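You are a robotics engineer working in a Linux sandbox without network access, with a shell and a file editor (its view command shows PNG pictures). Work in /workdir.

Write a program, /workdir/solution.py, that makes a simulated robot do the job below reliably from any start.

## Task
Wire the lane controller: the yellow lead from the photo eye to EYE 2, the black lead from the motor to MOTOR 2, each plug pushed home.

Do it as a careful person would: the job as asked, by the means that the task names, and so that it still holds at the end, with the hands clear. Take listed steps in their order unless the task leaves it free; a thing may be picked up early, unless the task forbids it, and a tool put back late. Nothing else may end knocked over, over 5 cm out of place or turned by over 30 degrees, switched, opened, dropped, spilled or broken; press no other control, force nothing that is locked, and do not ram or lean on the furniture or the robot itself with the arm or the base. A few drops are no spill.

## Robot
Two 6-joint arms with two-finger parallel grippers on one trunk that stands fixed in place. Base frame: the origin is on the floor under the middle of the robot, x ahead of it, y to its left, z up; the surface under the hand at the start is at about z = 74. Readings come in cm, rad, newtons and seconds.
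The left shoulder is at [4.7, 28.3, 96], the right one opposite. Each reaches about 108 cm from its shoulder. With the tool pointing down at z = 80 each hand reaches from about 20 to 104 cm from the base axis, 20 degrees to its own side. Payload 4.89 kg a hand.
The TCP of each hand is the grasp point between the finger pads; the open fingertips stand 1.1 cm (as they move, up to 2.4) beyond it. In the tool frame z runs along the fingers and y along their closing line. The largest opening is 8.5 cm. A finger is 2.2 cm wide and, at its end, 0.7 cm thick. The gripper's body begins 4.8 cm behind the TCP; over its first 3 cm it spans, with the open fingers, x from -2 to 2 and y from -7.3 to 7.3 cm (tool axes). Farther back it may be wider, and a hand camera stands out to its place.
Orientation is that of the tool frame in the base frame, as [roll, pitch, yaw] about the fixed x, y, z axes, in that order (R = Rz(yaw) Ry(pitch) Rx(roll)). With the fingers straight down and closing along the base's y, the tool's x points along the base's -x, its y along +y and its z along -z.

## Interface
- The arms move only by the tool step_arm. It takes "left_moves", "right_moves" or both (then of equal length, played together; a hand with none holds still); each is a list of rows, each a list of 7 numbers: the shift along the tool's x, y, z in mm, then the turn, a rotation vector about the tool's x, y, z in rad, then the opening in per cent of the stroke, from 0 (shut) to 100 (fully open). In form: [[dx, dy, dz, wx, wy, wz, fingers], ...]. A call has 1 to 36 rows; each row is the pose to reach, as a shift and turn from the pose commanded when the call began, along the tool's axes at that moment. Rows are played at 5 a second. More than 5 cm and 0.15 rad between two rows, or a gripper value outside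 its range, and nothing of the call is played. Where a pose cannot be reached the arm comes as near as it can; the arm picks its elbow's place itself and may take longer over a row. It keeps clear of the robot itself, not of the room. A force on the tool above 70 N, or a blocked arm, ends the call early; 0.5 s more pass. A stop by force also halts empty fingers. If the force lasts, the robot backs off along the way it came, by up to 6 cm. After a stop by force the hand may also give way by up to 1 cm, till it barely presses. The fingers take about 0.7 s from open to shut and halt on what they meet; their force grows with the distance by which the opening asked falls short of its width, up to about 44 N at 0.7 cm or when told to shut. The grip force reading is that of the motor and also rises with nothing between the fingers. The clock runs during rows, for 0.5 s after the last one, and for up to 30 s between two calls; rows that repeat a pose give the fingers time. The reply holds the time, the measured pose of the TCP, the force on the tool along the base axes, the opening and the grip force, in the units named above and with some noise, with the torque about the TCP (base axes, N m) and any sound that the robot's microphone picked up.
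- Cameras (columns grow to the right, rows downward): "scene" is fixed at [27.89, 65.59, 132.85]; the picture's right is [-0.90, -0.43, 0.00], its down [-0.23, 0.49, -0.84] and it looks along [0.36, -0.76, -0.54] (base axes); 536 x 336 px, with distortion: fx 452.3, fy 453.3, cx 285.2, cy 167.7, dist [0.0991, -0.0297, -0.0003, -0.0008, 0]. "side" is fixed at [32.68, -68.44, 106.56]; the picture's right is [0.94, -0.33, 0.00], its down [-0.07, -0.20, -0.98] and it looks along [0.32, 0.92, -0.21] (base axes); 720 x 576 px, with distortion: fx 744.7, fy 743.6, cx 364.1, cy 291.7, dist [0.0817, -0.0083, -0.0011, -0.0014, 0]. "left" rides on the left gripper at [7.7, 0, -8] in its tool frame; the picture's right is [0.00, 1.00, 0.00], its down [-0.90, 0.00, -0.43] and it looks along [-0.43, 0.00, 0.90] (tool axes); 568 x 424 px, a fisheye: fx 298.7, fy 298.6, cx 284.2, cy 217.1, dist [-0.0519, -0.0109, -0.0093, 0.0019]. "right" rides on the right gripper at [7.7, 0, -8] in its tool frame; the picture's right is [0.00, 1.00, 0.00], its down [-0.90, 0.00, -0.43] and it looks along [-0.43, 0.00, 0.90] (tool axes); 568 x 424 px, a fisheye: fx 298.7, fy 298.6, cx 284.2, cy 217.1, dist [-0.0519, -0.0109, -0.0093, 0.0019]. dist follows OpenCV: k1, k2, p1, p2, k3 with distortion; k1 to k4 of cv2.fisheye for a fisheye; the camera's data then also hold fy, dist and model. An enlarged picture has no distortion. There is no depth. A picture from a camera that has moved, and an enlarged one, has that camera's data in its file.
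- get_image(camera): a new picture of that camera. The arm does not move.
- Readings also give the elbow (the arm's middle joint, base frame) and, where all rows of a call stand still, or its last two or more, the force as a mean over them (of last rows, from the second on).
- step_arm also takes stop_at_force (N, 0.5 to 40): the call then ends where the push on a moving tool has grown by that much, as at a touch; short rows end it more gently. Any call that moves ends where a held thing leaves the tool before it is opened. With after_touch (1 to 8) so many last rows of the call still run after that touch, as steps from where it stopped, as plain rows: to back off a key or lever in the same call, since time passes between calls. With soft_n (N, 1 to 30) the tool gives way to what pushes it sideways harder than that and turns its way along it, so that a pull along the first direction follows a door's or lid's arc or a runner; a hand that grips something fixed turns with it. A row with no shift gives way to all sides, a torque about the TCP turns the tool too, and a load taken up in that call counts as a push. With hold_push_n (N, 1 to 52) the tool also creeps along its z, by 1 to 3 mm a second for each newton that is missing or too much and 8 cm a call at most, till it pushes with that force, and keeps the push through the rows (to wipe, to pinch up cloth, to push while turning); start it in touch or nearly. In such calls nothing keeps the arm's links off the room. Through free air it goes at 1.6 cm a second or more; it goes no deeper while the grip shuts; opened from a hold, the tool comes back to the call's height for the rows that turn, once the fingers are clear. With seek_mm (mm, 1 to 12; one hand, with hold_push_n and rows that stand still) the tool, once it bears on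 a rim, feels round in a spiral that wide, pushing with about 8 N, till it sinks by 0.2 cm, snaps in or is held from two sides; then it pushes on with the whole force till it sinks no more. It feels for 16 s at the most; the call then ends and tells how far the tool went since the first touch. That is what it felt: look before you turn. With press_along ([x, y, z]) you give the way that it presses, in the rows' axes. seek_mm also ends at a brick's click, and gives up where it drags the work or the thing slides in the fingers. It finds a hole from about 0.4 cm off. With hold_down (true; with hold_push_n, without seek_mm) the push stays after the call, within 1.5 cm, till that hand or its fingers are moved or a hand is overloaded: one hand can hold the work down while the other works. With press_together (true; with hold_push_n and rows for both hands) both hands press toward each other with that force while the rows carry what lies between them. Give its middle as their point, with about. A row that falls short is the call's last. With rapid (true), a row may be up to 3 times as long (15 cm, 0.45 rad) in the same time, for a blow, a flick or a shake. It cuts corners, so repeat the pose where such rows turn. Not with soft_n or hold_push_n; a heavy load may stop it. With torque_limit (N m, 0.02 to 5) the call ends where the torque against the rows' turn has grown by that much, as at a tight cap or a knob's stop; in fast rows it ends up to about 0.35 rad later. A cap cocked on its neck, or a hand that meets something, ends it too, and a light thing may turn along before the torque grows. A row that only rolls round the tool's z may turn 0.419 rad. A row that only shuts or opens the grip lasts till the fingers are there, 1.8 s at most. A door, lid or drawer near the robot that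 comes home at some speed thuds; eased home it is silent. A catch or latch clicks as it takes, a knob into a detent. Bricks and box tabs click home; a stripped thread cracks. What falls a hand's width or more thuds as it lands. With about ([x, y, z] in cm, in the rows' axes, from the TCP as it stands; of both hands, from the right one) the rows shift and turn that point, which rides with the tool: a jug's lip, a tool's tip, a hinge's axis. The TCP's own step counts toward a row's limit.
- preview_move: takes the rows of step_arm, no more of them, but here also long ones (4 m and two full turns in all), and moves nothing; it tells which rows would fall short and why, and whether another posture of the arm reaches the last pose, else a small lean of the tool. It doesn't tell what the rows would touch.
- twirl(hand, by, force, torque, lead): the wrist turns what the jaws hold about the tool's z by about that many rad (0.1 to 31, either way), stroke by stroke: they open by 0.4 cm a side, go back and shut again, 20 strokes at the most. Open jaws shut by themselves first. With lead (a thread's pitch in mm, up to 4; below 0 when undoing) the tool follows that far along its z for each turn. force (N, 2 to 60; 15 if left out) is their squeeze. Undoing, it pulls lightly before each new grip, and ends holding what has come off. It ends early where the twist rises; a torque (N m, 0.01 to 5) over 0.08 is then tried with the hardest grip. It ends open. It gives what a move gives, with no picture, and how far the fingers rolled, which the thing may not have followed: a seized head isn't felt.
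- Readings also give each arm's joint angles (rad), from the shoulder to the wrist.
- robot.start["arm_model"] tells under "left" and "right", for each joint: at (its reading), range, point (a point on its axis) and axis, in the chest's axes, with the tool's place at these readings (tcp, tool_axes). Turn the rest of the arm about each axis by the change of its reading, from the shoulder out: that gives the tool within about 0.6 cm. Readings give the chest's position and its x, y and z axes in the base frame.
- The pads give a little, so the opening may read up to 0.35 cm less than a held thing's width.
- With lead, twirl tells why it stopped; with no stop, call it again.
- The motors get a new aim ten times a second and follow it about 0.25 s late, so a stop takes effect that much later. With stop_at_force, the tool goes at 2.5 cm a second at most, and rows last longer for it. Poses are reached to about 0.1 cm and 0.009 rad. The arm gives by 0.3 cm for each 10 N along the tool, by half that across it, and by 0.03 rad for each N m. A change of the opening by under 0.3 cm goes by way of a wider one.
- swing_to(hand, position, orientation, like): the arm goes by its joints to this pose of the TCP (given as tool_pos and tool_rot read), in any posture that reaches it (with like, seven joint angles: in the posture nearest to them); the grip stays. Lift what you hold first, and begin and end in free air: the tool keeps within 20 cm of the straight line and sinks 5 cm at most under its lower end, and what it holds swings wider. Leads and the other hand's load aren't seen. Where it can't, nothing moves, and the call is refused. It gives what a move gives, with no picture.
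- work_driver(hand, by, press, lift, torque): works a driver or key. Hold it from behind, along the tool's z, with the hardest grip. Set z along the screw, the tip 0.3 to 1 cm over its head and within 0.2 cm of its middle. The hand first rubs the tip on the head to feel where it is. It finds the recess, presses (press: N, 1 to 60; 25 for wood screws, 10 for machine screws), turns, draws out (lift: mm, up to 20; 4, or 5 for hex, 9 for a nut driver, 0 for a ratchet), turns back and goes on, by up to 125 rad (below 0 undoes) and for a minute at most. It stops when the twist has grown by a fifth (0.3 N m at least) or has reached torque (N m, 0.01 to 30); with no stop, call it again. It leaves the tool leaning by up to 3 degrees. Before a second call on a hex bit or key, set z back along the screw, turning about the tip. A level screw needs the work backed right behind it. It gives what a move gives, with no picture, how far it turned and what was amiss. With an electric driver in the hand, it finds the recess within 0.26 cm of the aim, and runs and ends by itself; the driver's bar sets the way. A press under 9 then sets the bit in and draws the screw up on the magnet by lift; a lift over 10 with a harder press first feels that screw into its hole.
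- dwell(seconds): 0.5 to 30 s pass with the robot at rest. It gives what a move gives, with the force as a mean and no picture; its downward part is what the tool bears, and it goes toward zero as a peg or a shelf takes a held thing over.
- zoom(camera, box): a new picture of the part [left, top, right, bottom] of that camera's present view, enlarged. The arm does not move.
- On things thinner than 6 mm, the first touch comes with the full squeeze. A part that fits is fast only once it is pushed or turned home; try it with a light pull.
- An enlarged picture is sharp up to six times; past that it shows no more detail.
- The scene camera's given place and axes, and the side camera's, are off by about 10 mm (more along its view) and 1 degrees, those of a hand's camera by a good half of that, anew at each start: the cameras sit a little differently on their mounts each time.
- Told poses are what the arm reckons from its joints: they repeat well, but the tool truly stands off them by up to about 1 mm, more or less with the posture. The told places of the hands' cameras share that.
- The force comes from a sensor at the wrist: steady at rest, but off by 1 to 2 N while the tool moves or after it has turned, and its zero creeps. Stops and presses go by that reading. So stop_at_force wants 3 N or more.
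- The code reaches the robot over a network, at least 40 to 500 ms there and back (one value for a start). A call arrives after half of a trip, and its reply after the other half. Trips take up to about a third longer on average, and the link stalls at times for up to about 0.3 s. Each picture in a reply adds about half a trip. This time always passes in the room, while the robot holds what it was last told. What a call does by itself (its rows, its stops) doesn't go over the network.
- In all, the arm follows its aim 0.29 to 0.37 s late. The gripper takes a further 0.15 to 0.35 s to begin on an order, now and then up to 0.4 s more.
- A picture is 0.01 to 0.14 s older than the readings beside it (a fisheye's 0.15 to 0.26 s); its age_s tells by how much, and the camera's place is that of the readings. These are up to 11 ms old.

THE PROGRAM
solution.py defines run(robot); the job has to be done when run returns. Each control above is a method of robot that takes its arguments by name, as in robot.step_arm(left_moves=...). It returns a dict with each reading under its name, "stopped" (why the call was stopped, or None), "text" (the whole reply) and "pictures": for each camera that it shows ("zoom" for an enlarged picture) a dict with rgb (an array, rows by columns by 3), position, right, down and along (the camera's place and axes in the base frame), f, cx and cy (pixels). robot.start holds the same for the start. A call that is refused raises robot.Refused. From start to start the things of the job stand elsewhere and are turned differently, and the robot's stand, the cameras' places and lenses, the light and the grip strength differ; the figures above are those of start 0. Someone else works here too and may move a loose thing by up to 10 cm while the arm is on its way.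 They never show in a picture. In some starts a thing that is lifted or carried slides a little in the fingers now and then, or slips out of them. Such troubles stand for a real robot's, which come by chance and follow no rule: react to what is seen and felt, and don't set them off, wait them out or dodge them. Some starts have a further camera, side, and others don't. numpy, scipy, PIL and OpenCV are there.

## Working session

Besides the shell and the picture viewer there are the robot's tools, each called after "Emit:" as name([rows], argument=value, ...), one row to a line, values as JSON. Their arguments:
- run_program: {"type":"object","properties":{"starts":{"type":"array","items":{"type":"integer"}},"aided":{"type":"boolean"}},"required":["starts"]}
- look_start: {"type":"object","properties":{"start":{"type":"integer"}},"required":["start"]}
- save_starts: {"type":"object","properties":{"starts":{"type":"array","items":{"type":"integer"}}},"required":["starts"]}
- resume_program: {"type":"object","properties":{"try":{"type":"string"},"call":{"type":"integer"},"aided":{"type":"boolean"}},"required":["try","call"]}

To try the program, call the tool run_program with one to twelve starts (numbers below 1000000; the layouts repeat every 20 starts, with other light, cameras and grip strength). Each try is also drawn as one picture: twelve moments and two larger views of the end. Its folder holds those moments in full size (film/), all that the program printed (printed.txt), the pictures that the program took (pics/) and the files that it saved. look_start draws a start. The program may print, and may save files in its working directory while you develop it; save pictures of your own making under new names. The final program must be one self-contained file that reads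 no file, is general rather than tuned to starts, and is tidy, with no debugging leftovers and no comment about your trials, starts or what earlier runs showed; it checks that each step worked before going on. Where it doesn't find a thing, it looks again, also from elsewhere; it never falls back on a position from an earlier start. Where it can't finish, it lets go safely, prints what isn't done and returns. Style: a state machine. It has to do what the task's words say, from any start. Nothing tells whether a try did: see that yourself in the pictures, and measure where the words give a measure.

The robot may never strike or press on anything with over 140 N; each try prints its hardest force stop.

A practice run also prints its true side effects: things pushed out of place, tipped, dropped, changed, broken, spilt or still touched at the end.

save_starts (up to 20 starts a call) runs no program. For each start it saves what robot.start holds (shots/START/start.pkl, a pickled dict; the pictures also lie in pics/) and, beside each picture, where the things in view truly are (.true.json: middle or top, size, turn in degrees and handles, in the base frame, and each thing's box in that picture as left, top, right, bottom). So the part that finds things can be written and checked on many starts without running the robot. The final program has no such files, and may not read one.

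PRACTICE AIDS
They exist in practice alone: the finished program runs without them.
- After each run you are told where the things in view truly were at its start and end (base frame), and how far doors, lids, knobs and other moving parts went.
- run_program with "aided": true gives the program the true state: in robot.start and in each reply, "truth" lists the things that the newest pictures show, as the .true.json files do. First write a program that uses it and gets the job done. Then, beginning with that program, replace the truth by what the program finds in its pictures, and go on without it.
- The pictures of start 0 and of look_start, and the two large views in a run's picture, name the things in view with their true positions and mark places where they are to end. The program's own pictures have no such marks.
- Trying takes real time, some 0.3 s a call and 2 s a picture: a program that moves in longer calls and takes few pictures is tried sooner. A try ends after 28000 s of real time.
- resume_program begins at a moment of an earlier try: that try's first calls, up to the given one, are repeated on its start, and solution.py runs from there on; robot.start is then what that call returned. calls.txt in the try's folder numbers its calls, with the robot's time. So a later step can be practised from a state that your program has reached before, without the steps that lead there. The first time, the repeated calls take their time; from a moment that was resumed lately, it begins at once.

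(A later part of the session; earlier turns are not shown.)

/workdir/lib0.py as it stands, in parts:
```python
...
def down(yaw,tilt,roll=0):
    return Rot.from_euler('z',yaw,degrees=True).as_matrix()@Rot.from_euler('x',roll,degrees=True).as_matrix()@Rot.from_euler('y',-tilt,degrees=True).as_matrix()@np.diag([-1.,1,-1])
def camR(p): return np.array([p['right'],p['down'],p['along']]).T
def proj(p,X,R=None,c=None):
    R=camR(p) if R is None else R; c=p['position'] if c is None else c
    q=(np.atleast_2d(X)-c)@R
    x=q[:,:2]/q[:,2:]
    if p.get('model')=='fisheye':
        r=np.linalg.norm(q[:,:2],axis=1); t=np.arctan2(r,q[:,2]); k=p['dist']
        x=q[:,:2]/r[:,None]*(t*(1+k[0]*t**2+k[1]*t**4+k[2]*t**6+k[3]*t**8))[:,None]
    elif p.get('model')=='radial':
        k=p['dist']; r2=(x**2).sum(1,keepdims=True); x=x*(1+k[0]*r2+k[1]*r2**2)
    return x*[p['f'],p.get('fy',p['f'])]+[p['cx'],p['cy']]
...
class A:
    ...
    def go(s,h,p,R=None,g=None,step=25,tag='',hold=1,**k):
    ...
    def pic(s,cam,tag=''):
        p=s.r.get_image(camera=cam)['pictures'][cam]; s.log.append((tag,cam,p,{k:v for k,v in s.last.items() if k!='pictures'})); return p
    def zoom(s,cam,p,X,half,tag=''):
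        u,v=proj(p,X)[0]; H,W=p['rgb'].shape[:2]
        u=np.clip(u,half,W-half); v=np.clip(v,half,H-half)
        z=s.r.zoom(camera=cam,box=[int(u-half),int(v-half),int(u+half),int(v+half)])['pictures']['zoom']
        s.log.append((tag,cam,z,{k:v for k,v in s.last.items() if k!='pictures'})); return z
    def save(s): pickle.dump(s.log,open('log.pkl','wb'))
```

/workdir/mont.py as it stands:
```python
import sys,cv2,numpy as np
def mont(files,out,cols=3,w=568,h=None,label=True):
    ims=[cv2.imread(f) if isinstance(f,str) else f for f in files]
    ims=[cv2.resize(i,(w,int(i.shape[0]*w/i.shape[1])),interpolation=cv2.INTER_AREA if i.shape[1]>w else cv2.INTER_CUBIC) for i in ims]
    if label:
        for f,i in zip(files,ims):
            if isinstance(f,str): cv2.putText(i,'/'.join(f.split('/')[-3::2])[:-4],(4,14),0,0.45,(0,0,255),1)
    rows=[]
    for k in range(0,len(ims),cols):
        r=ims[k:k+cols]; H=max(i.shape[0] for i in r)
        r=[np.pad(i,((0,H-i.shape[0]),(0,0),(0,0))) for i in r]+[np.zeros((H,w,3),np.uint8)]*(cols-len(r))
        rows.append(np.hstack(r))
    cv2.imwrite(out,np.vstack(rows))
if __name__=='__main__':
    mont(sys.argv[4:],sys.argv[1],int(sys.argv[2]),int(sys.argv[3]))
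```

View /workdir/view/a.png

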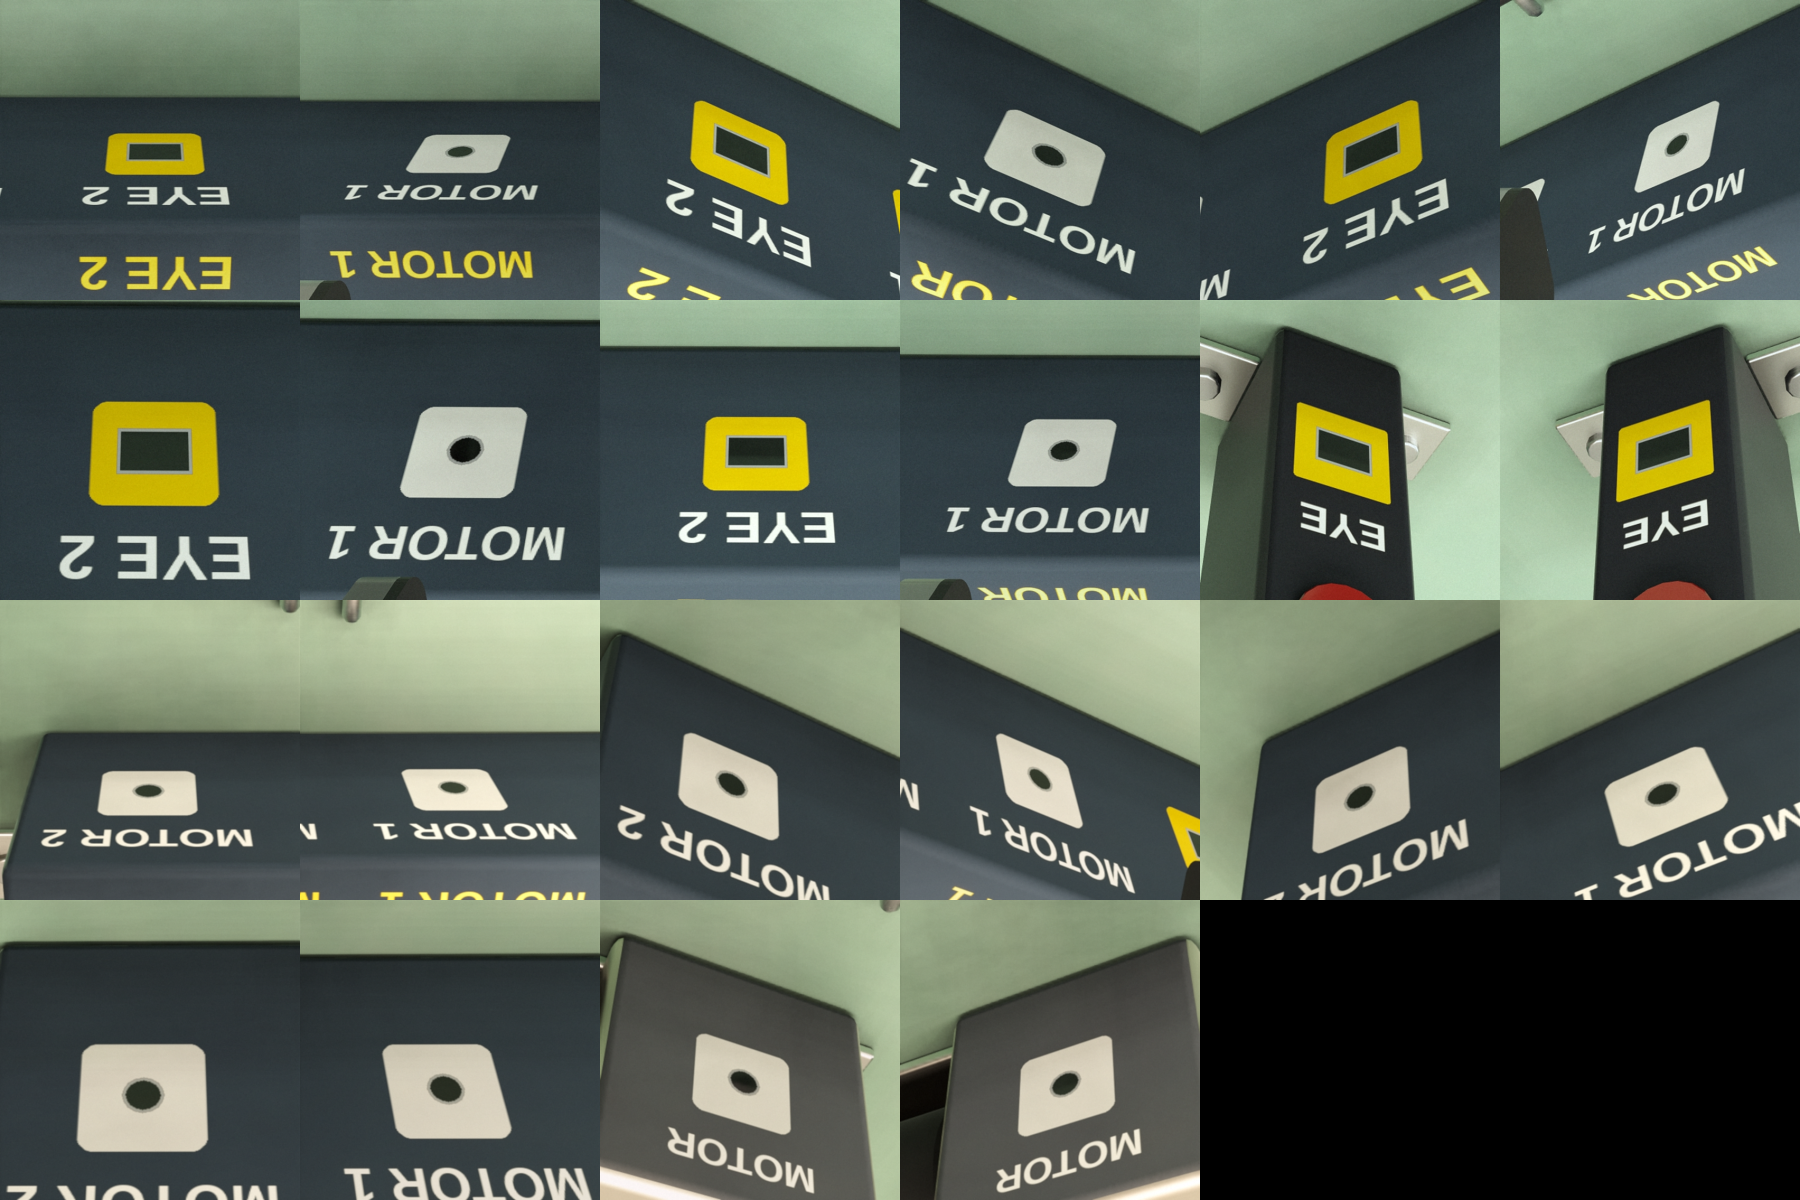

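```bash
cd /workdir; cat > cal0.py <<'E'
from lib0 import *
from scipy import ndimage as ndi
from scipy.optimize import least_squares
def quad(p,S):
    rgb=p['rgb'].astype(np.float32); g=cv2.GaussianBlur((rgb[...,0]+rgb[...,1])/2,(0,0),1.0)
    c=proj(p,S)[0]
    m=(rgb[...,0]>110)&(rgb[...,0]>rgb[...,1]*0.93)
    cs,h=cv2.findContours(m.astype(np.uint8),cv2.RETR_CCOMP,cv2.CHAIN_APPROX_NONE)
    best=None
    for k,cn in enumerate(cs):
        A=cv2.contourArea(cn)
        if h[0,k,3]<0 and A>5000 and A/cv2.contourArea(cv2.convexHull(cn))>0.93:
            d=np.linalg.norm(cn[:,0].mean(0)-c)
            if best is None or d<best[0]: best=(d,cn)
    cn=best[1]
    Q=cv2.approxPolyN(cv2.convexHull(cn).astype(np.float32),4).reshape(4,2)
    ref=proj(p,np.array(S)+np.array([[0,1,1],[0,-1,1],[0,-1,-1],[0,1,-1]])*1.2); ref=ref-ref.mean(0)+Q.mean(0)
    Q=Q[[np.argmin(np.linalg.norm(Q-r,axis=1)) for r in ref]]
    for it in range(2):
        Ls=[]
        for i in range(4):
            a,b=Q[i],Q[(i+1)%4]; t=(b-a)/np.linalg.norm(b-a); n=np.array([t[1],-t[0]]); n*=np.sign(n@(a-Q.mean(0)))
            P=a+np.linspace(.2,.8,40)[:,None]*(b-a); s=np.arange(-7,7.01,.25)
            X=P[:,None]+s[None,:,None]*n
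            v=ndi.map_coordinates(g,[X[...,1],X[...,0]],order=1)
            hi=v[:,:6].mean(1,keepdims=True); lo=v[:,-6:].mean(1,keepdims=True)
            off=np.trapezoid((v-lo)/(hi-lo),s,axis=1)-7
            E=P+off[:,None]*n
            l=cv2.fitLine(E.astype(np.float32),cv2.DIST_HUBER,0,.001,.001).ravel()
            Ls.append(np.cross([l[2],l[3],1],[l[2]+l[0],l[3]+l[1],1]))
        Q=np.array([np.cross(Ls[i-1],Ls[i]) for i in range(4)]);Q=Q[:,:2]/Q[:,2:]
    return Q
S={'eye':[73.5,29.0,77.7],'eye2':[73.5,8.5,77.7],'m1':[73.5,2.5,77.7],'m2':[73.5,-3.5,77.7],'motor':[73.6,-19.9,77.8]}
L=pickle.load(open('runs/003_start0/log.pkl','rb'))
out={}
for hand in('left','right'):
    O=[(t,p,quad(p,S[t])) for t,c,p,r in L if t!='full' and c==hand]
    names=sorted({o[0] for o in O})
    def cam(x,p):
        R=camR(p); return R@Rot.from_rotvec(x[:3]).as_matrix(), p['position']+R@x[3:6]
    def res(x):
        r=[]
        for t,p,Q in O:
            s=x[6+6*names.index(t):][:6]; R,c=cam(x,p)
            u=np.array([-np.sin(s[3]),np.cos(s[3]),0])
            X=s[:3]+np.array([1,-1,-1,1])[:,None]*u*s[4]/2+np.array([1,1,-1,-1])[:,None]*np.array([0,0,1])*s[5]/2
            r.append((proj(p,X,R,c)-Q).ravel())
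        return np.concatenate(r)
    x0=np.r_[np.zeros(6),np.concatenate([S[n]+[0,2.4,2.4] for n in names])]
    f=least_squares(res,x0); x=f.x; np.set_printoptions(precision=3,suppress=True,linewidth=150)
    print(hand,np.degrees(x[:3]),x[3:6],'rms',np.sqrt(np.mean(f.fun**2)))
    sd=np.sqrt(np.diag(np.linalg.inv(f.jac.T@f.jac))); print('sd',np.degrees(sd[:3]),sd[3:6])
    for i,n in enumerate(names): s=x[6+6*i:][:6]; print(n,s[:3],np.degrees(s[3]),s[4:])
    print(f.fun.reshape(-1,8))
    out[hand]=x[:6]
    for t,p,Q in O[:8]:
        s=x[6+6*names.index(t):][:6]
        H=cv2.getPerspectiveTransform(Q.astype(np.float32),(np.array([[-1,-1],[1,-1],[1,1],[-1,1]])*s[4:]/2*100+[300,350]).astype(np.float32))
        out.setdefault('ims',{}).setdefault(t,[]).append(cv2.warpPerspective(p['rgb'][...,::-1],H,(600,600)))
from mont import mont
mont([out['ims']['eye2'][3],out['ims']['m2'][3]],'view/a.png',2,600)
pickle.dump({h:out[h] for h in('left','right')},open('cal0.pkl','wb'))
E
python3 cal0.py
```

```text
left [ 0.011 -0.143  0.181] [-0.043  0.758  0.221] rms 0.6706416829536224
sd [0.092 0.068 0.131] [0.025 0.049 0.127]
eye [74.116 28.958 78.181] -0.31008913567401786 [2.405 2.42 ]
eye2 [74.163  8.458 78.161] -0.29720513811037197 [2.416 2.426]
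m1 [74.137  2.465 78.154] -0.2913967693561376 [2.418 2.427]
[[ 0.406 -0.364  0.345 -0.474  0.449 -0.11   0.452 -0.025]
 [ 1.583  0.454  1.452  0.301  1.59   0.635  1.649  0.709]
 [-0.753  0.798 -0.843  0.371 -0.519  0.696 -0.756  0.878]
 [-0.543 -0.431 -0.422 -0.659 -0.007 -0.245 -0.19   0.019]
 [ 0.05  -0.794 -0.142 -0.308 -0.204 -0.41  -0.098 -0.738]
 [-1.001  0.245 -0.972  0.496 -0.828  0.457 -0.926  0.394]
 [ 0.375  0.714  0.472  1.002  0.401  0.635  0.109  0.492]
 [ 0.684 -0.216  0.626  0.094  0.751 -0.126  0.772 -0.421]
 [-0.691 -0.942 -0.446 -1.087 -0.468 -0.98  -0.625 -0.917]
 [-1.169 -0.022 -1.051 -0.053 -0.769  0.027 -0.801 -0.113]
 [ 0.296 -0.64   0.361 -1.015  0.217 -0.901  0.13  -0.689]
 [ 0.392  0.625  0.507  1.029  0.149  0.923  0.01   0.673]]
right [ 0.644 -0.492 -0.066] [-0.011 -0.063  0.309] rms 0.2595390954236028
sd [0.123 0.069 0.137] [0.027 0.068 0.127]
m1 [74.142  2.485 77.906] 0.2006009710142304 [2.437 2.441]
m2 [74.144 -3.842 77.926] 0.1747317757969909 [2.43  2.437]
motor [ 74.124 -20.057  77.935] 0.21127372348078757 [2.423 2.43 ]
[[ 0.756  0.023  0.654  0.2    0.312  0.484  0.427  0.27 ]
 [ 0.065 -0.212  0.296 -0.001 -0.111  0.299 -0.144  0.201]
 [-0.323 -0.183 -0.437 -0.463 -0.44  -0.408 -0.462 -0.22 ]
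 [ 0.063 -0.219  0.137 -0.217  0.016 -0.162 -0.09  -0.087]
 [-0.432 -0.132 -0.439 -0.07  -0.55   0.02  -0.576 -0.21 ]
 [ 0.165 -0.147  0.064  0.047 -0.099  0.067 -0.024 -0.019]
 [ 0.156  0.393  0.375  0.115  0.565  0.034  0.301  0.225]
 [-0.09   0.233 -0.042  0.116 -0.055 -0.11   0.029  0.146]
 [ 0.012  0.132 -0.061 -0.066  0.007 -0.062  0.017  0.107]
 [-0.022 -0.088  0.11   0.025 -0.002 -0.007 -0.12  -0.032]]
```

View /workdir/view/a.png

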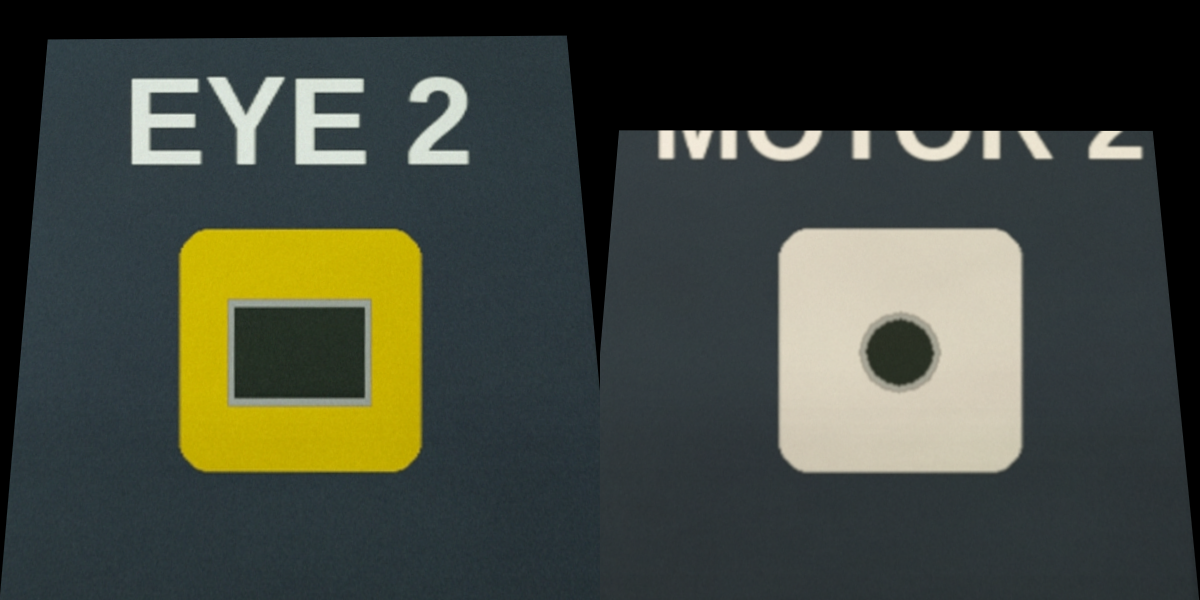

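```bash
cd /workdir; cat > solution.py <<'E'
import sys; sys.path.insert(0,'/workdir')
from lib0 import *
def view(a,h,T,yaw,tilt,dist,tag,half=47):
    R=down(yaw,tilt); al=R@np.array([-0.43,0,0.90]); c=np.array(T)-al*dist
    p=c-R@np.array([7.7,0,-8])
    a.go(h,p,R)
    im=a.pic(h,'full')
    a.zoom(h,im,T,half,tag)
def run(robot):
    a=A(robot); h='left'
    P=np.array([63.5,21.1,74.8]); hd=-29; u=np.array([np.cos(np.radians(hd)),np.sin(np.radians(hd)),0])
    view(a,h,P,hd,-25,22,'yp')
    view(a,h,P,hd+70,0,20,'yp')
    view(a,h,P,hd,15,20,'yp')
    R=down(hd,15); z=R[:,2]
    G=P-z*1.4+[0,0,0.5]
    a.go(h,G-z*4,R,g=45)
    im=a.pic(h,'pre')
    a.go(h,G,R,stop_at_force=5)
    im=a.pic(h,'at'); a.zoom(h,im,P,70,'at')
    a.go(h,G,R,g=0,hold=5)
    im=a.pic(h,'grip'); a.zoom(h,im,P,70,'grip')
    s=a.pic('side'); a.zoom('side',s,P,60,'side')
    off=R.T@(P-G)
    R2=down(0,15)
    Sk=np.array([74.12,28.96,78.0])
    def at(back,dy=0,dz=0): return Sk+[-2.75-back,dy,dz]-R2@off
    a.go(h,G+[0,0,3.2])
    a.go(h,at(2),R2)
    im=a.pic(h,'held'); a.zoom(h,im,Sk-[4,0,0],70,'held')
    s=a.pic('side'); a.zoom('side',s,Sk-[3,0,0],60,'side')
    a.go(h,at(0.3))
    im=a.pic(h,'held'); a.zoom(h,im,Sk-[1,0,0],70,'held')
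    s=a.pic('side'); a.zoom('side',s,Sk-[3,0,0],60,'side')
    for d in np.arange(0.1,-2.2,-0.2):
        r=a.go(h,at(d),hold=2,tag='%.1f'%d)
        if np.linalg.norm(r['left_contact_force'])>30: break
    im=a.pic(h,'in'); a.zoom(h,im,Sk-[1,0,0],70,'in')
    s=a.pic('side'); a.zoom('side',s,Sk-[3,0,0],60,'side')
    a.go(h,at(d+0.3))
    a.go(h,a.p[h],g=45,hold=4)
    a.go(h,a.p[h]-R2[:,2]*8)
    im=a.pic(h,'after'); a.zoom(h,im,Sk-[1,0,0],50,'after')
    s=a.pic('side'); a.zoom('side',s,Sk-[3,0,0],60,'side')
    a.save()
E
```

```text
(no output)
```

Emit:
run_program(starts=[0])

```text
start 0: the program ran to its end; ended at 49 s after 53 calls; force stops 0; side effects: none; picture: runs/004_start0/film.png
truly, at the start (base frame, cm): yellow lead middle [50.9, 19.0, 74.3]; yellow plug middle [63.5, 21.1, 74.8], turned -119.0 degrees; yellow plug middle [55.6, 7.1, 74.8], turned -119.0 degrees; black lead middle [57.8, -9.1, 74.3]; black plug middle [67.7, -18.1, 74.8], turned -90.0 degrees; black plug middle [67.7, -0.1, 74.8], turned -90.0 degrees
truly, at the end (base frame, cm): yellow lead middle [57.4, 22.6, 75.4]; yellow plug middle [72.5, 29.0, 78.0], turned -90.0 degrees; yellow plug middle [56.1, 7.4, 74.8], turned -147.0 degrees; black lead middle [57.8, -9.1, 74.3]; black plug middle [67.7, -18.1, 74.8], turned -90.0 degrees; black plug middle [67.7, -0.1, 74.8], turned -90.0 degrees
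136, 0.264, 2.641] F [-1.0, -0.1, 1.4] T [0.07, -0.08, 0.06] w 8.51 0.0 None []
 t 13.1 [62.28, 21.76, 80.5] [3.14, 0.265, 2.639] F [-0.9, 0.8, 0.8] T [-0.07, -0.07, 0.03] w 3.87 0.1 None []
 t 15.9 [63.19, 21.25, 76.64] [3.14, 0.265, 2.639] F [0.0, -0.3, 0.0] T [0.04, 0.01, 0.0] w 3.87 0.0 None []
 t 18.8 [63.18, 21.24, 76.65] [3.14, 0.265, 2.639] F [-0.4, -0.4, 0.2] T [0.06, -0.05, 0.01] w 1.8 43.7 None []
 t 21.0 [63.19, 21.25, 79.9] [3.14, 0.265, 2.639] F [-0.2, -0.5, -1.0] T [0.05, -0.06, -0.02] w 1.8 43.5 None []
 t 23.1 [69.03, 28.97, 79.89] [3.14, 0.262, -3.138] F [0.1, -1.0, -1.4] T [0.09, -0.03, 0.0] w 1.8 44.0 None []
 t 25.1 [70.78, 28.91, 79.83] [3.14, 0.262, -3.138] F [-0.1, -0.9, -1.2] T [0.08, -0.05, -0.01] w 1.8 43.4 None []
0.1 t 27.2 [70.96, 28.91, 79.83] [3.142, 0.262, -3.138] F [-0.2, -1.4, -1.3] T [0.14, -0.06, 0.01] w 1.8 43.8 None []
-0.1 t 28.6 [71.03, 28.95, 79.86] [3.142, 0.262, -3.138] F [0.1, -1.1, -1.4] T [0.11, -0.02, -0.01] w 1.8 43.8 None []
-0.3 t 29.9 [71.22, 28.96, 79.86] [3.14, 0.26, -3.136] F [-2.2, 0.0, -0.4] T [0.12, 0.04, 0.02] w 1.8 43.6 None []
-0.5 t 31.2 [71.36, 28.97, 79.85] [3.14, 0.259, -3.136] F [-4.6, 0.6, -0.6] T [0.13, 0.01, 0.03] w 1.8 44.2 None []
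-0.7 t 32.5 [71.6, 28.99, 79.88] [3.139, 0.257, -3.136] F [-4.7, 0.5, -0.7] T [0.13, 0.05, 0.05] w 1.8 44.0 None []
-0.9 t 33.8 [71.69, 28.97, 79.87] [3.139, 0.255, -3.136] F [-8.1, 1.0, -0.3] T [0.11, 0.13, 0.04] w 1.8 44.4 None []
-1.1 t 35.2 [71.8, 28.97, 79.9] [3.138, 0.253, -3.136] F [-10.9, 1.1, 0.4] T [0.12, 0.12, 0.03] w 1.8 43.9 None []
-1.3 t 36.5 [72.0, 28.99, 79.86] [3.14, 0.255, -3.138] F [-8.8, 0.0, -0.3] T [0.1, 0.09, 0.03] w 1.8 43.5 None []
-1.5 t 37.8 [72.21, 28.96, 79.86] [3.14, 0.255, -3.138] F [-9.8, 0.9, 0.2] T [0.11, 0.13, 0.04] w 1.8 43.5 None ['heard: snap']
-1.7 t 39.1 [72.22, 28.97, 79.87] [3.14, 0.251, -3.138] F [-14.4, -0.2, 1.3] T [0.17, 0.15, 0.02] w 1.8 43.8 None []
-1.9 t 40.4 [72.23, 28.96, 79.88] [3.138, 0.248, -3.138] F [-21.6, 0.9, 2.6] T [0.1, 0.17, 0.01] w 1.8 43.6 None []
-2.1 t 41.8 [72.23, 28.96, 79.88] [3.138, 0.244, -3.138] F [-29.0, 1.5, 4.0] T [0.1, 0.21, 0.02] w 1.8 43.8 None []
 t 43.7 [72.23, 28.96, 79.87] [3.138, 0.249, -3.138] F [-18.8, 1.5, 2.1] T [0.16, 0.18, 0.01] w 1.8 44.3 None []
 t 46.5 [72.21, 28.97, 79.87] [3.138, 0.251, -3.138] F [0.5, -0.5, -1.0] T [0.01, 0.05, -0.03] w 3.87 0.0 None []
 t 48.2 [70.68, 28.96, 87.62] [3.141, 0.262, -3.138] F [0.8, -0.9, -0.8] T [0.09, 0.08, -0.03] w 3.87 0.1 None []
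```

```bash
cd /workdir; cat > showlog.py <<'E'
from lib0 import *
from mont import mont
import sys
L=pickle.load(open(sys.argv[1]+'/log.pkl','rb'))
ims=[]
for i,(t,c,p,r) in enumerate(L):
    if t=='full' or (c=='side' and 'model' in p): continue
    im=p['rgb'][...,::-1].copy(); cv2.putText(im,f'{i} {t}',(5,25),0,0.8,(0,0,255),2); ims.append(im)
mont(ims,'view/a.png',int(sys.argv[2]),int(sys.argv[3]))
E
python3 showlog.py runs/004_start0 5 380
```

```text
(no output)
```

View /workdir/view/a.png

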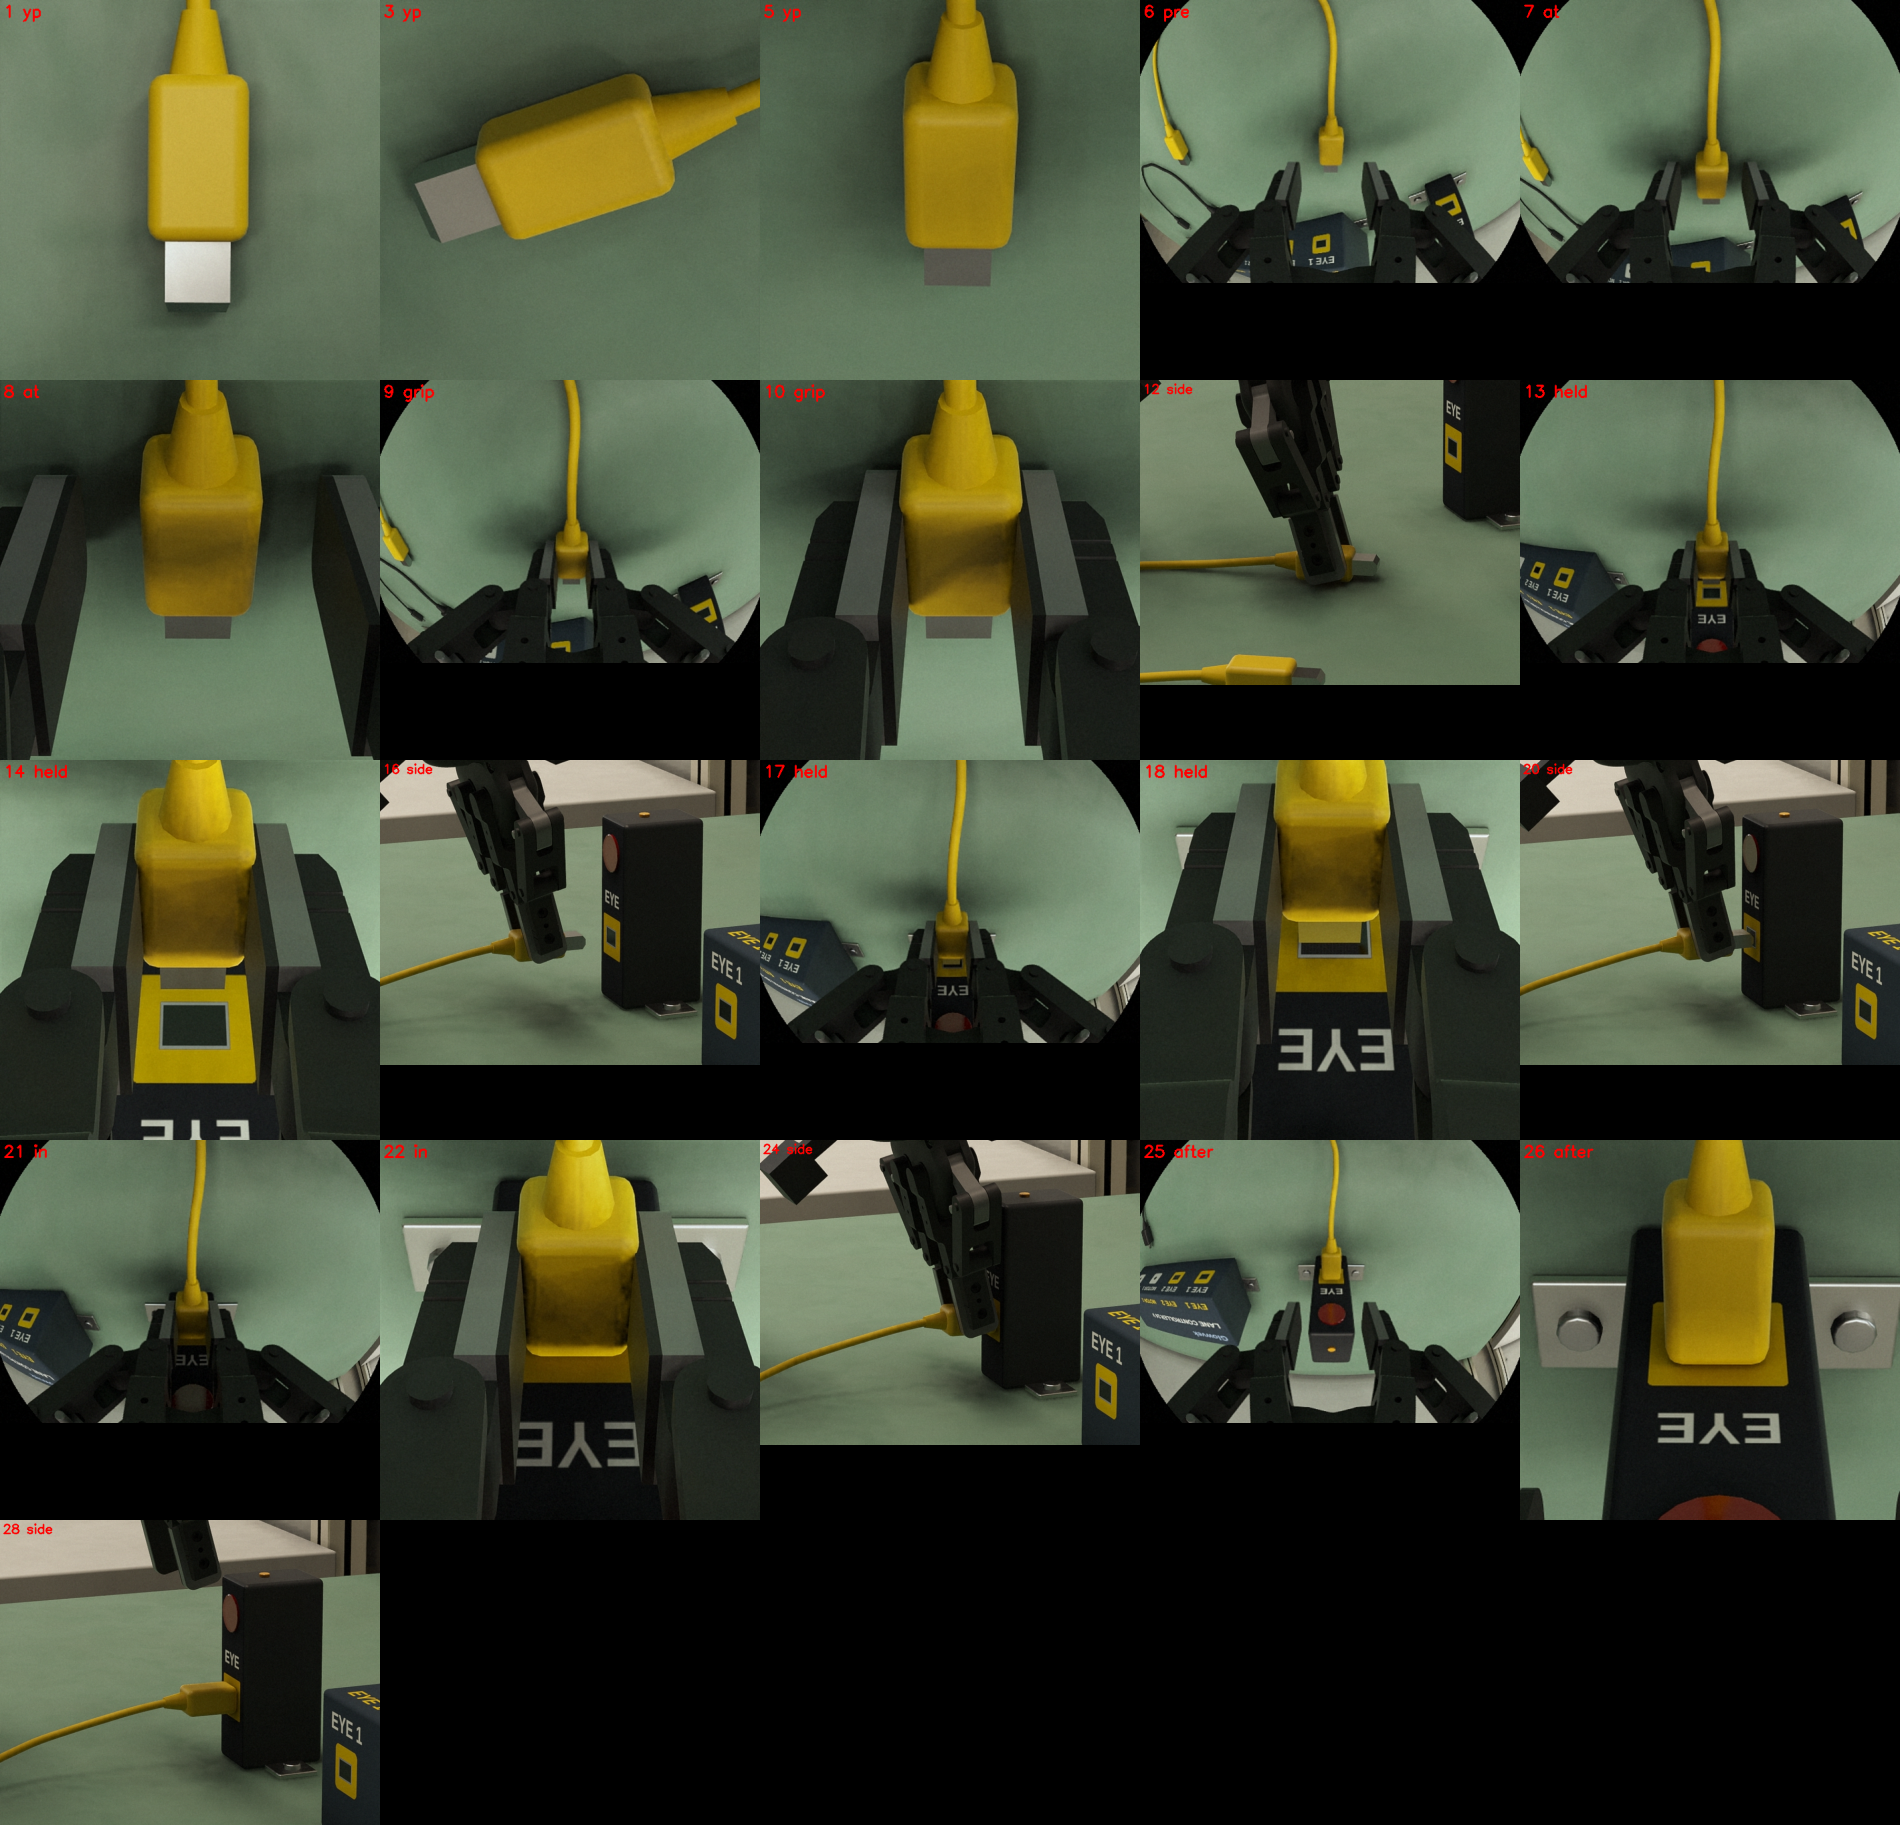

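```bash
cd /workdir; cat > solution.py <<'E'
import sys; sys.path.insert(0,'/workdir')
from lib0 import *
def view(a,h,T,yaw,tilt,dist,tag,half=47):
    R=down(yaw,tilt); al=R@np.array([-0.43,0,0.90]); c=np.array(T)-al*dist
    p=c-R@np.array([7.7,0,-8])
    a.go(h,p,R)
    im=a.pic(h,'full')
    a.zoom(h,im,T,half,tag)
def run(robot):
    a=A(robot); h='right'
    P=np.array([67.7,-18.1,74.8]); hd=0
    view(a,h,P,hd,-25,24,'bp')
    view(a,h,P,hd+80,15,20,'bp')
    view(a,h,P,hd,15,20,'bp')
    # table touch
    R=down(0,15)
    a.go(h,[62,-26,82],R,g=21)
    a.go(h,[62,-26,77.5],R,g=21)
    im=a.pic(h,'empty'); a.zoom(h,im,a.p[h]+R[:,2]*1.5,70,'empty')
    for z in np.arange(76.9,76,-.1):
        r=a.go(h,[62,-26,z],hold=2,tag='touch %.1f'%z)
        if abs(r['right_contact_force'][2])>5: break
    a.go(h,[62,-26,82])
    R=down(hd,15); z=R[:,2]
    G=P-z*1.4+[0.1,0,0.65]
    a.go(h,G-z*4,R,g=45)
    im=a.pic(h,'pre'); a.zoom(h,im,P,55,'pre')
    a.go(h,G,R,stop_at_force=5)
    a.go(h,G,R,g=0,hold=5)
    im=a.pic(h,'grip'); a.zoom(h,im,P-[.5,0,0],80,'grip')
    off=R.T@(P-G)
    R2=down(0,15)
    Sk=np.array([74.08,-20.06,78.0])
    def at(back,dy=0,dz=0): return Sk+[-2.6-back,dy,dz]-R2@off
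    a.go(h,G+[0,0,3.2])
    a.go(h,at(7),R2)
    im=a.pic(h,'held'); a.zoom(h,im,Sk-[10,0,0],80,'held')
    a.go(h,at(2),R2)
    im=a.pic(h,'held'); a.zoom(h,im,Sk-[5,0,0],80,'held')
    s=a.pic('side'); a.zoom('side',s,Sk-[3,0,0],60,'side')
    for dy,dz in [(.3,0),(-.3,0),(.2,0),(-.2,0),(0,.3),(0,-.3),(0,.2),(0,-.2),(.1,0),(-.1,0),(0,.1),(0,-.1)]:
        a.go(h,at(0.4,dy,dz))
        a.go(h,at(-.55,dy,dz),step=1.5,hold=2,tag='try %s %s'%(dy,dz))
        a.go(h,at(0.4,dy,dz))
    a.go(h,at(0.3))
    for d in np.arange(0.1,-2.2,-0.2):
        r=a.go(h,at(d),hold=2,tag='%.1f'%d)
        if np.linalg.norm(r['right_contact_force'])>22: break
    for d2 in np.arange(d+.2,1,.15):
        r=a.go(h,at(d2),hold=2,tag='pull %.2f'%d2)
    a.go(h,at(d),step=2,hold=2)
    a.go(h,at(d+0.4))
    a.go(h,a.p[h],g=45,hold=4)
    a.go(h,a.p[h]-R2[:,2]*6)
    im=a.pic(h,'after'); a.zoom(h,im,Sk-[1,0,0],50,'after')
    s=a.pic('side'); a.zoom('side',s,Sk-[3,0,0],60,'side')
    a.save()
E
```

```text
(no output)
```

Emit:
run_program(starts=[0])

```text
start 0: the program ran to its end; ended at 147 s after 112 calls; force stops 0; side effects: none; picture: runs/005_start0/film.png
truly, at the start (base frame, cm): yellow lead middle [50.9, 19.0, 74.3]; yellow plug middle [63.5, 21.1, 74.8], turned -119.0 degrees; yellow plug middle [55.6, 7.1, 74.8], turned -119.0 degrees; black lead middle [57.8, -9.1, 74.3]; black plug middle [67.7, -18.1, 74.8], turned -90.0 degrees; black plug middle [67.7, -0.1, 74.8], turned -90.0 degrees
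truly, at the end (base frame, cm): yellow lead middle [50.9, 19.0, 74.3]; yellow plug middle [63.5, 21.1, 74.8], turned -119.0 degrees; yellow plug middle [55.6, 7.1, 74.8], turned -119.0 degrees; black lead middle [60.6, -11.4, 75.3]; black plug middle [72.4, -20.0, 78.0], turned -90.0 degrees; black plug middle [67.8, -0.2, 74.8], turned -81.0 degrees
0.04] w 1.8 44.2 None []
pull -1.25 t 117.2 [72.16, -20.01, 80.0] [-3.141, 0.255, 3.142] F [-10.6, -0.4, 1.9] T [-0.1, 0.08, -0.06] w 1.8 43.9 None []
pull -1.10 t 118.5 [72.15, -20.02, 79.99] [3.14, 0.258, -3.14] F [-5.6, 1.7, 0.9] T [-0.04, -0.01, -0.01] w 1.8 44.0 None []
pull -0.95 t 119.8 [72.15, -20.02, 79.98] [3.14, 0.262, -3.141] F [-1.0, 0.8, -0.2] T [-0.06, -0.07, -0.03] w 1.8 43.5 None []
pull -0.80 t 121.1 [72.14, -20.02, 79.98] [3.14, 0.263, -3.141] F [2.3, 1.7, -0.9] T [-0.03, -0.09, 0.0] w 1.8 43.8 None []
pull -0.65 t 122.4 [72.13, -20.02, 79.97] [3.14, 0.267, -3.141] F [6.8, 1.0, -1.4] T [0.01, -0.16, 0.0] w 1.8 43.7 None []
pull -0.50 t 123.8 [71.92, -20.02, 79.98] [3.14, 0.269, -3.141] F [8.2, 1.6, -1.6] T [-0.06, -0.23, 0.0] w 1.8 43.9 None []
pull -0.35 t 125.1 [71.81, -20.05, 79.98] [3.138, 0.269, -3.14] F [8.6, 2.5, -1.8] T [-0.03, -0.21, 0.04] w 1.8 44.0 None []
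pull -0.20 t 126.4 [71.55, -20.03, 79.98] [3.138, 0.263, -3.14] F [3.9, 1.9, -0.7] T [-0.03, -0.01, 0.01] w 1.8 43.9 None []
pull -0.05 t 127.7 [71.31, -20.03, 79.99] [3.14, 0.262, 3.142] F [0.1, 0.7, 0.2] T [-0.08, 0.02, -0.01] w 1.8 43.8 None ['heard: pop']
pull 0.10 t 129.0 [71.1, -20.03, 79.98] [3.14, 0.262, 3.142] F [0.2, 0.3, -0.2] T [-0.04, 0.04, -0.01] w 1.8 44.2 None []
pull 0.25 t 130.3 [71.02, -20.07, 79.99] [3.14, 0.262, 3.142] F [-0.3, 0.4, -0.2] T [-0.05, -0.04, -0.01] w 1.8 43.9 None []
pull 0.40 t 131.7 [70.87, -20.03, 79.98] [3.14, 0.262, 3.142] F [-0.1, 0.2, -0.1] T [-0.02, 0.0, -0.01] w 1.8 43.7 None []
pull 0.55 t 133.0 [70.72, -19.99, 80.04] [3.14, 0.262, 3.142] F [0.0, 0.7, -0.2] T [-0.1, 0.01, -0.03] w 1.8 44.5 None []
pull 0.70 t 134.3 [70.6, -20.05, 80.06] [3.14, 0.262, 3.142] F [0.1, 0.1, -0.3] T [-0.02, -0.01, 0.0] w 1.8 43.6 None []
pull 0.85 t 135.6 [70.37, -20.03, 80.05] [3.14, 0.262, 3.142] F [-0.1, 0.4, -0.2] T [-0.05, -0.03, -0.02] w 1.8 43.7 None []
pull 1.00 t 137.0 [70.3, -20.07, 80.03] [3.14, 0.262, 3.142] F [0.0, 0.6, -0.4] T [-0.07, 0.01, -0.02] w 1.8 43.8 None []
 t 141.1 [72.21, -20.02, 80.03] [-3.14, 0.243, 3.141] F [-31.8, -2.9, 6.2] T [-0.11, 0.17, -0.09] w 1.8 43.7 None ['heard: snap']
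 t 142.2 [72.19, -20.03, 80.02] [-3.141, 0.25, -3.14] F [-19.4, 0.2, 3.7] T [-0.12, 0.07, -0.06] w 1.8 44.1 None []
 t 144.9 [72.18, -20.03, 80.01] [-3.141, 0.251, -3.141] F [-0.3, 0.6, 0.7] T [-0.09, -0.01, -0.02] w 3.87 0.1 None []
 t 146.5 [71.17, -20.07, 85.84] [3.136, 0.258, -3.141] F [-0.2, 0.1, 0.2] T [-0.01, -0.03, -0.01] w 3.87 0.1 None []
```

```bash
cd /workdir; grep -E "^(touch|try|-?[0-9])" runs/005_start0/printed.txt | cut -c1-150; python3 showlog.py runs/005_start0 5 380
```

```text
touch 76.9 t 16.8 [62.0, -25.99, 76.89] [3.14, 0.262, -3.142] F [0.0, -0.1, 0.2] T [-0.02, -0.02, 0.0] w 1.76 0.1 None []
touch 76.8 t 18.1 [62.01, -25.98, 76.8] [3.14, 0.262, -3.142] F [-0.1, -0.1, -0.3] T [-0.02, -0.03, 0.02] w 1.76 0.1 None []
touch 76.7 t 19.4 [61.99, -25.99, 76.7] [3.14, 0.262, -3.142] F [-0.6, -0.1, -0.7] T [-0.03, -0.12, 0.0] w 1.76 0.1 None []
touch 76.6 t 20.8 [62.0, -26.0, 76.59] [3.14, 0.262, -3.142] F [-0.7, -0.4, -0.1] T [0.03, -0.13, 0.02] w 1.76 0.1 None []
touch 76.5 t 22.1 [62.0, -26.0, 76.58] [-3.141, 0.262, -3.142] F [-0.7, 0.1, 2.8] T [-0.04, -0.09, -0.01] w 1.76 0.0 None []
touch 76.4 t 23.4 [62.0, -26.0, 76.58] [-3.141, 0.262, -3.14] F [-1.1, -0.1, 4.6] T [-0.04, -0.08, 0.0] w 1.76 0.0 None []
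touch 76.3 t 24.7 [62.0, -26.0, 76.58] [-3.141, 0.262, -3.14] F [-1.6, 0.0, 7.1] T [-0.06, -0.03, -0.01] w 1.76 0.3 None []
try 0.3 0 t 42.7 [71.55, -19.98, 79.99] [-3.136, 0.258, 3.136] F [-6.4, -6.0, 3.3] T [-0.18, 0.03, -0.19] w 1.8 43.8 None []
try -0.3 0 t 47.5 [71.56, -20.09, 80.02] [3.135, 0.256, -3.135] F [-6.8, 6.8, 0.7] T [0.07, 0.0, 0.16] w 1.8 43.3 None []
try 0.2 0 t 52.2 [71.58, -20.0, 79.99] [-3.14, 0.258, 3.14] F [-6.1, -3.2, 1.6] T [-0.18, 0.0, -0.13] w 1.8 44.0 None []
try -0.2 0 t 57.0 [71.56, -20.05, 80.0] [3.137, 0.257, -3.137] F [-6.0, 4.7, 1.2] T [0.02, 0.1, 0.11] w 1.8 43.5 None []
try 0 0.3 t 61.8 [71.51, -20.06, 80.03] [3.14, 0.252, -3.14] F [-5.0, 1.0, -3.6] T [-0.02, 0.17, 0.03] w 1.8 44.1 None []
try 0 -0.3 t 66.5 [71.28, -20.06, 79.72] [3.142, 0.251, 3.142] F [-13.4, -0.1, 3.1] T [-0.11, 0.21, -0.05] w 1.8 43.9 None []
try 0 0.2 t 71.3 [71.56, -20.03, 80.03] [3.14, 0.251, -3.139] F [-5.7, 1.3, -2.9] T [-0.08, 0.09, 0.02] w 1.8 43.7 None []
try 0 -0.2 t 76.0 [71.6, -20.02, 79.99] [3.139, 0.26, -3.142] F [-7.7, 0.0, 4.7] T [-0.08, -0.06, -0.03] w 1.8 43.8 None []
try 0.1 0 t 80.8 [71.54, -20.01, 80.0] [-3.142, 0.259, -3.142] F [-5.9, -1.1, 1.6] T [-0.16, 0.03, -0.09] w 1.8 43.7 None []
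try -0.1 0 t 85.6 [71.56, -20.06, 80.01] [3.138, 0.257, -3.138] F [-6.5, 2.5, 1.2] T [-0.03, 0.0, 0.03] w 1.8 43.9 None []
try 0 0.1 t 90.3 [71.58, -20.03, 80.04] [3.14, 0.255, -3.14] F [-6.6, 0.5, -0.7] T [-0.11, 0.07, -0.02] w 1.8 43.7 None []
try 0 -0.1 t 95.1 [71.59, -20.04, 79.99] [3.142, 0.26, 3.142] F [-7.6, 0.1, 4.2] T [-0.11, -0.03, -0.04] w 1.8 43.4 None []
0.1 t 98.7 [71.09, -20.07, 80.0] [3.14, 0.262, 3.142] F [-0.6, 0.4, -0.2] T [-0.07, -0.09, -0.01] w 1.8 44.1 None []
-0.1 t 100.0 [71.29, -20.03, 80.0] [3.14, 0.262, -3.14] F [-1.8, 1.7, -0.1] T [-0.03, -0.04, 0.03] w 1.8 43.7 None []
-0.3 t 101.3 [71.41, -20.05, 80.0] [3.14, 0.26, -3.14] F [-3.4, 1.7, 0.3] T [-0.1, 0.01, 0.0] w 1.8 43.4 None []
-0.5 t 102.6 [71.56, -20.02, 80.02] [3.14, 0.258, -3.14] F [-5.9, 1.6, 0.7] T [-0.15, -0.02, -0.03] w 1.8 44.1 None []
-0.7 t 103.9 [71.64, -20.03, 80.02] [3.14, 0.255, -3.14] F [-8.8, 1.9, 1.7] T [-0.09, 0.04, 0.01] w 1.8 44.3 None []
-0.9 t 105.3 [71.75, -20.01, 80.03] [3.14, 0.253, -3.14] F [-11.8, 0.6, 2.5] T [-0.07, 0.09, 0.0] w 1.8 43.7 None []
-1.1 t 106.6 [72.05, -20.04, 80.0] [-3.141, 0.255, -3.14] F [-9.3, 0.5, 1.6] T [-0.05, 0.06, 0.0] w 1.8 44.4 None ['heard: snap']
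-1.3 t 107.9 [72.16, -20.02, 80.0] [-3.141, 0.255, 3.141] F [-10.9, 0.4, 2.0] T [-0.05, 0.05, -0.02] w 1.8 43.2 None []
-1.5 t 109.2 [72.17, -20.01, 80.01] [-3.141, 0.251, -3.141] F [-17.5, -1.2, 3.5] T [-0.07, 0.09, -0.06] w 1.8 43.2 None []
-1.7 t 110.5 [72.17, -20.02, 80.01] [-3.141, 0.248, -3.141] F [-21.5, -0.1, 4.6] T [-0.12, 0.17, -0.05] w 1.8 43.9 None []
-1.9 t 111.9 [72.18, -20.01, 80.02] [-3.142, 0.244, -3.14] F [-28.5, -0.8, 5.6] T [-0.1, 0.21, -0.07] w 1.8 44.2 None []
```

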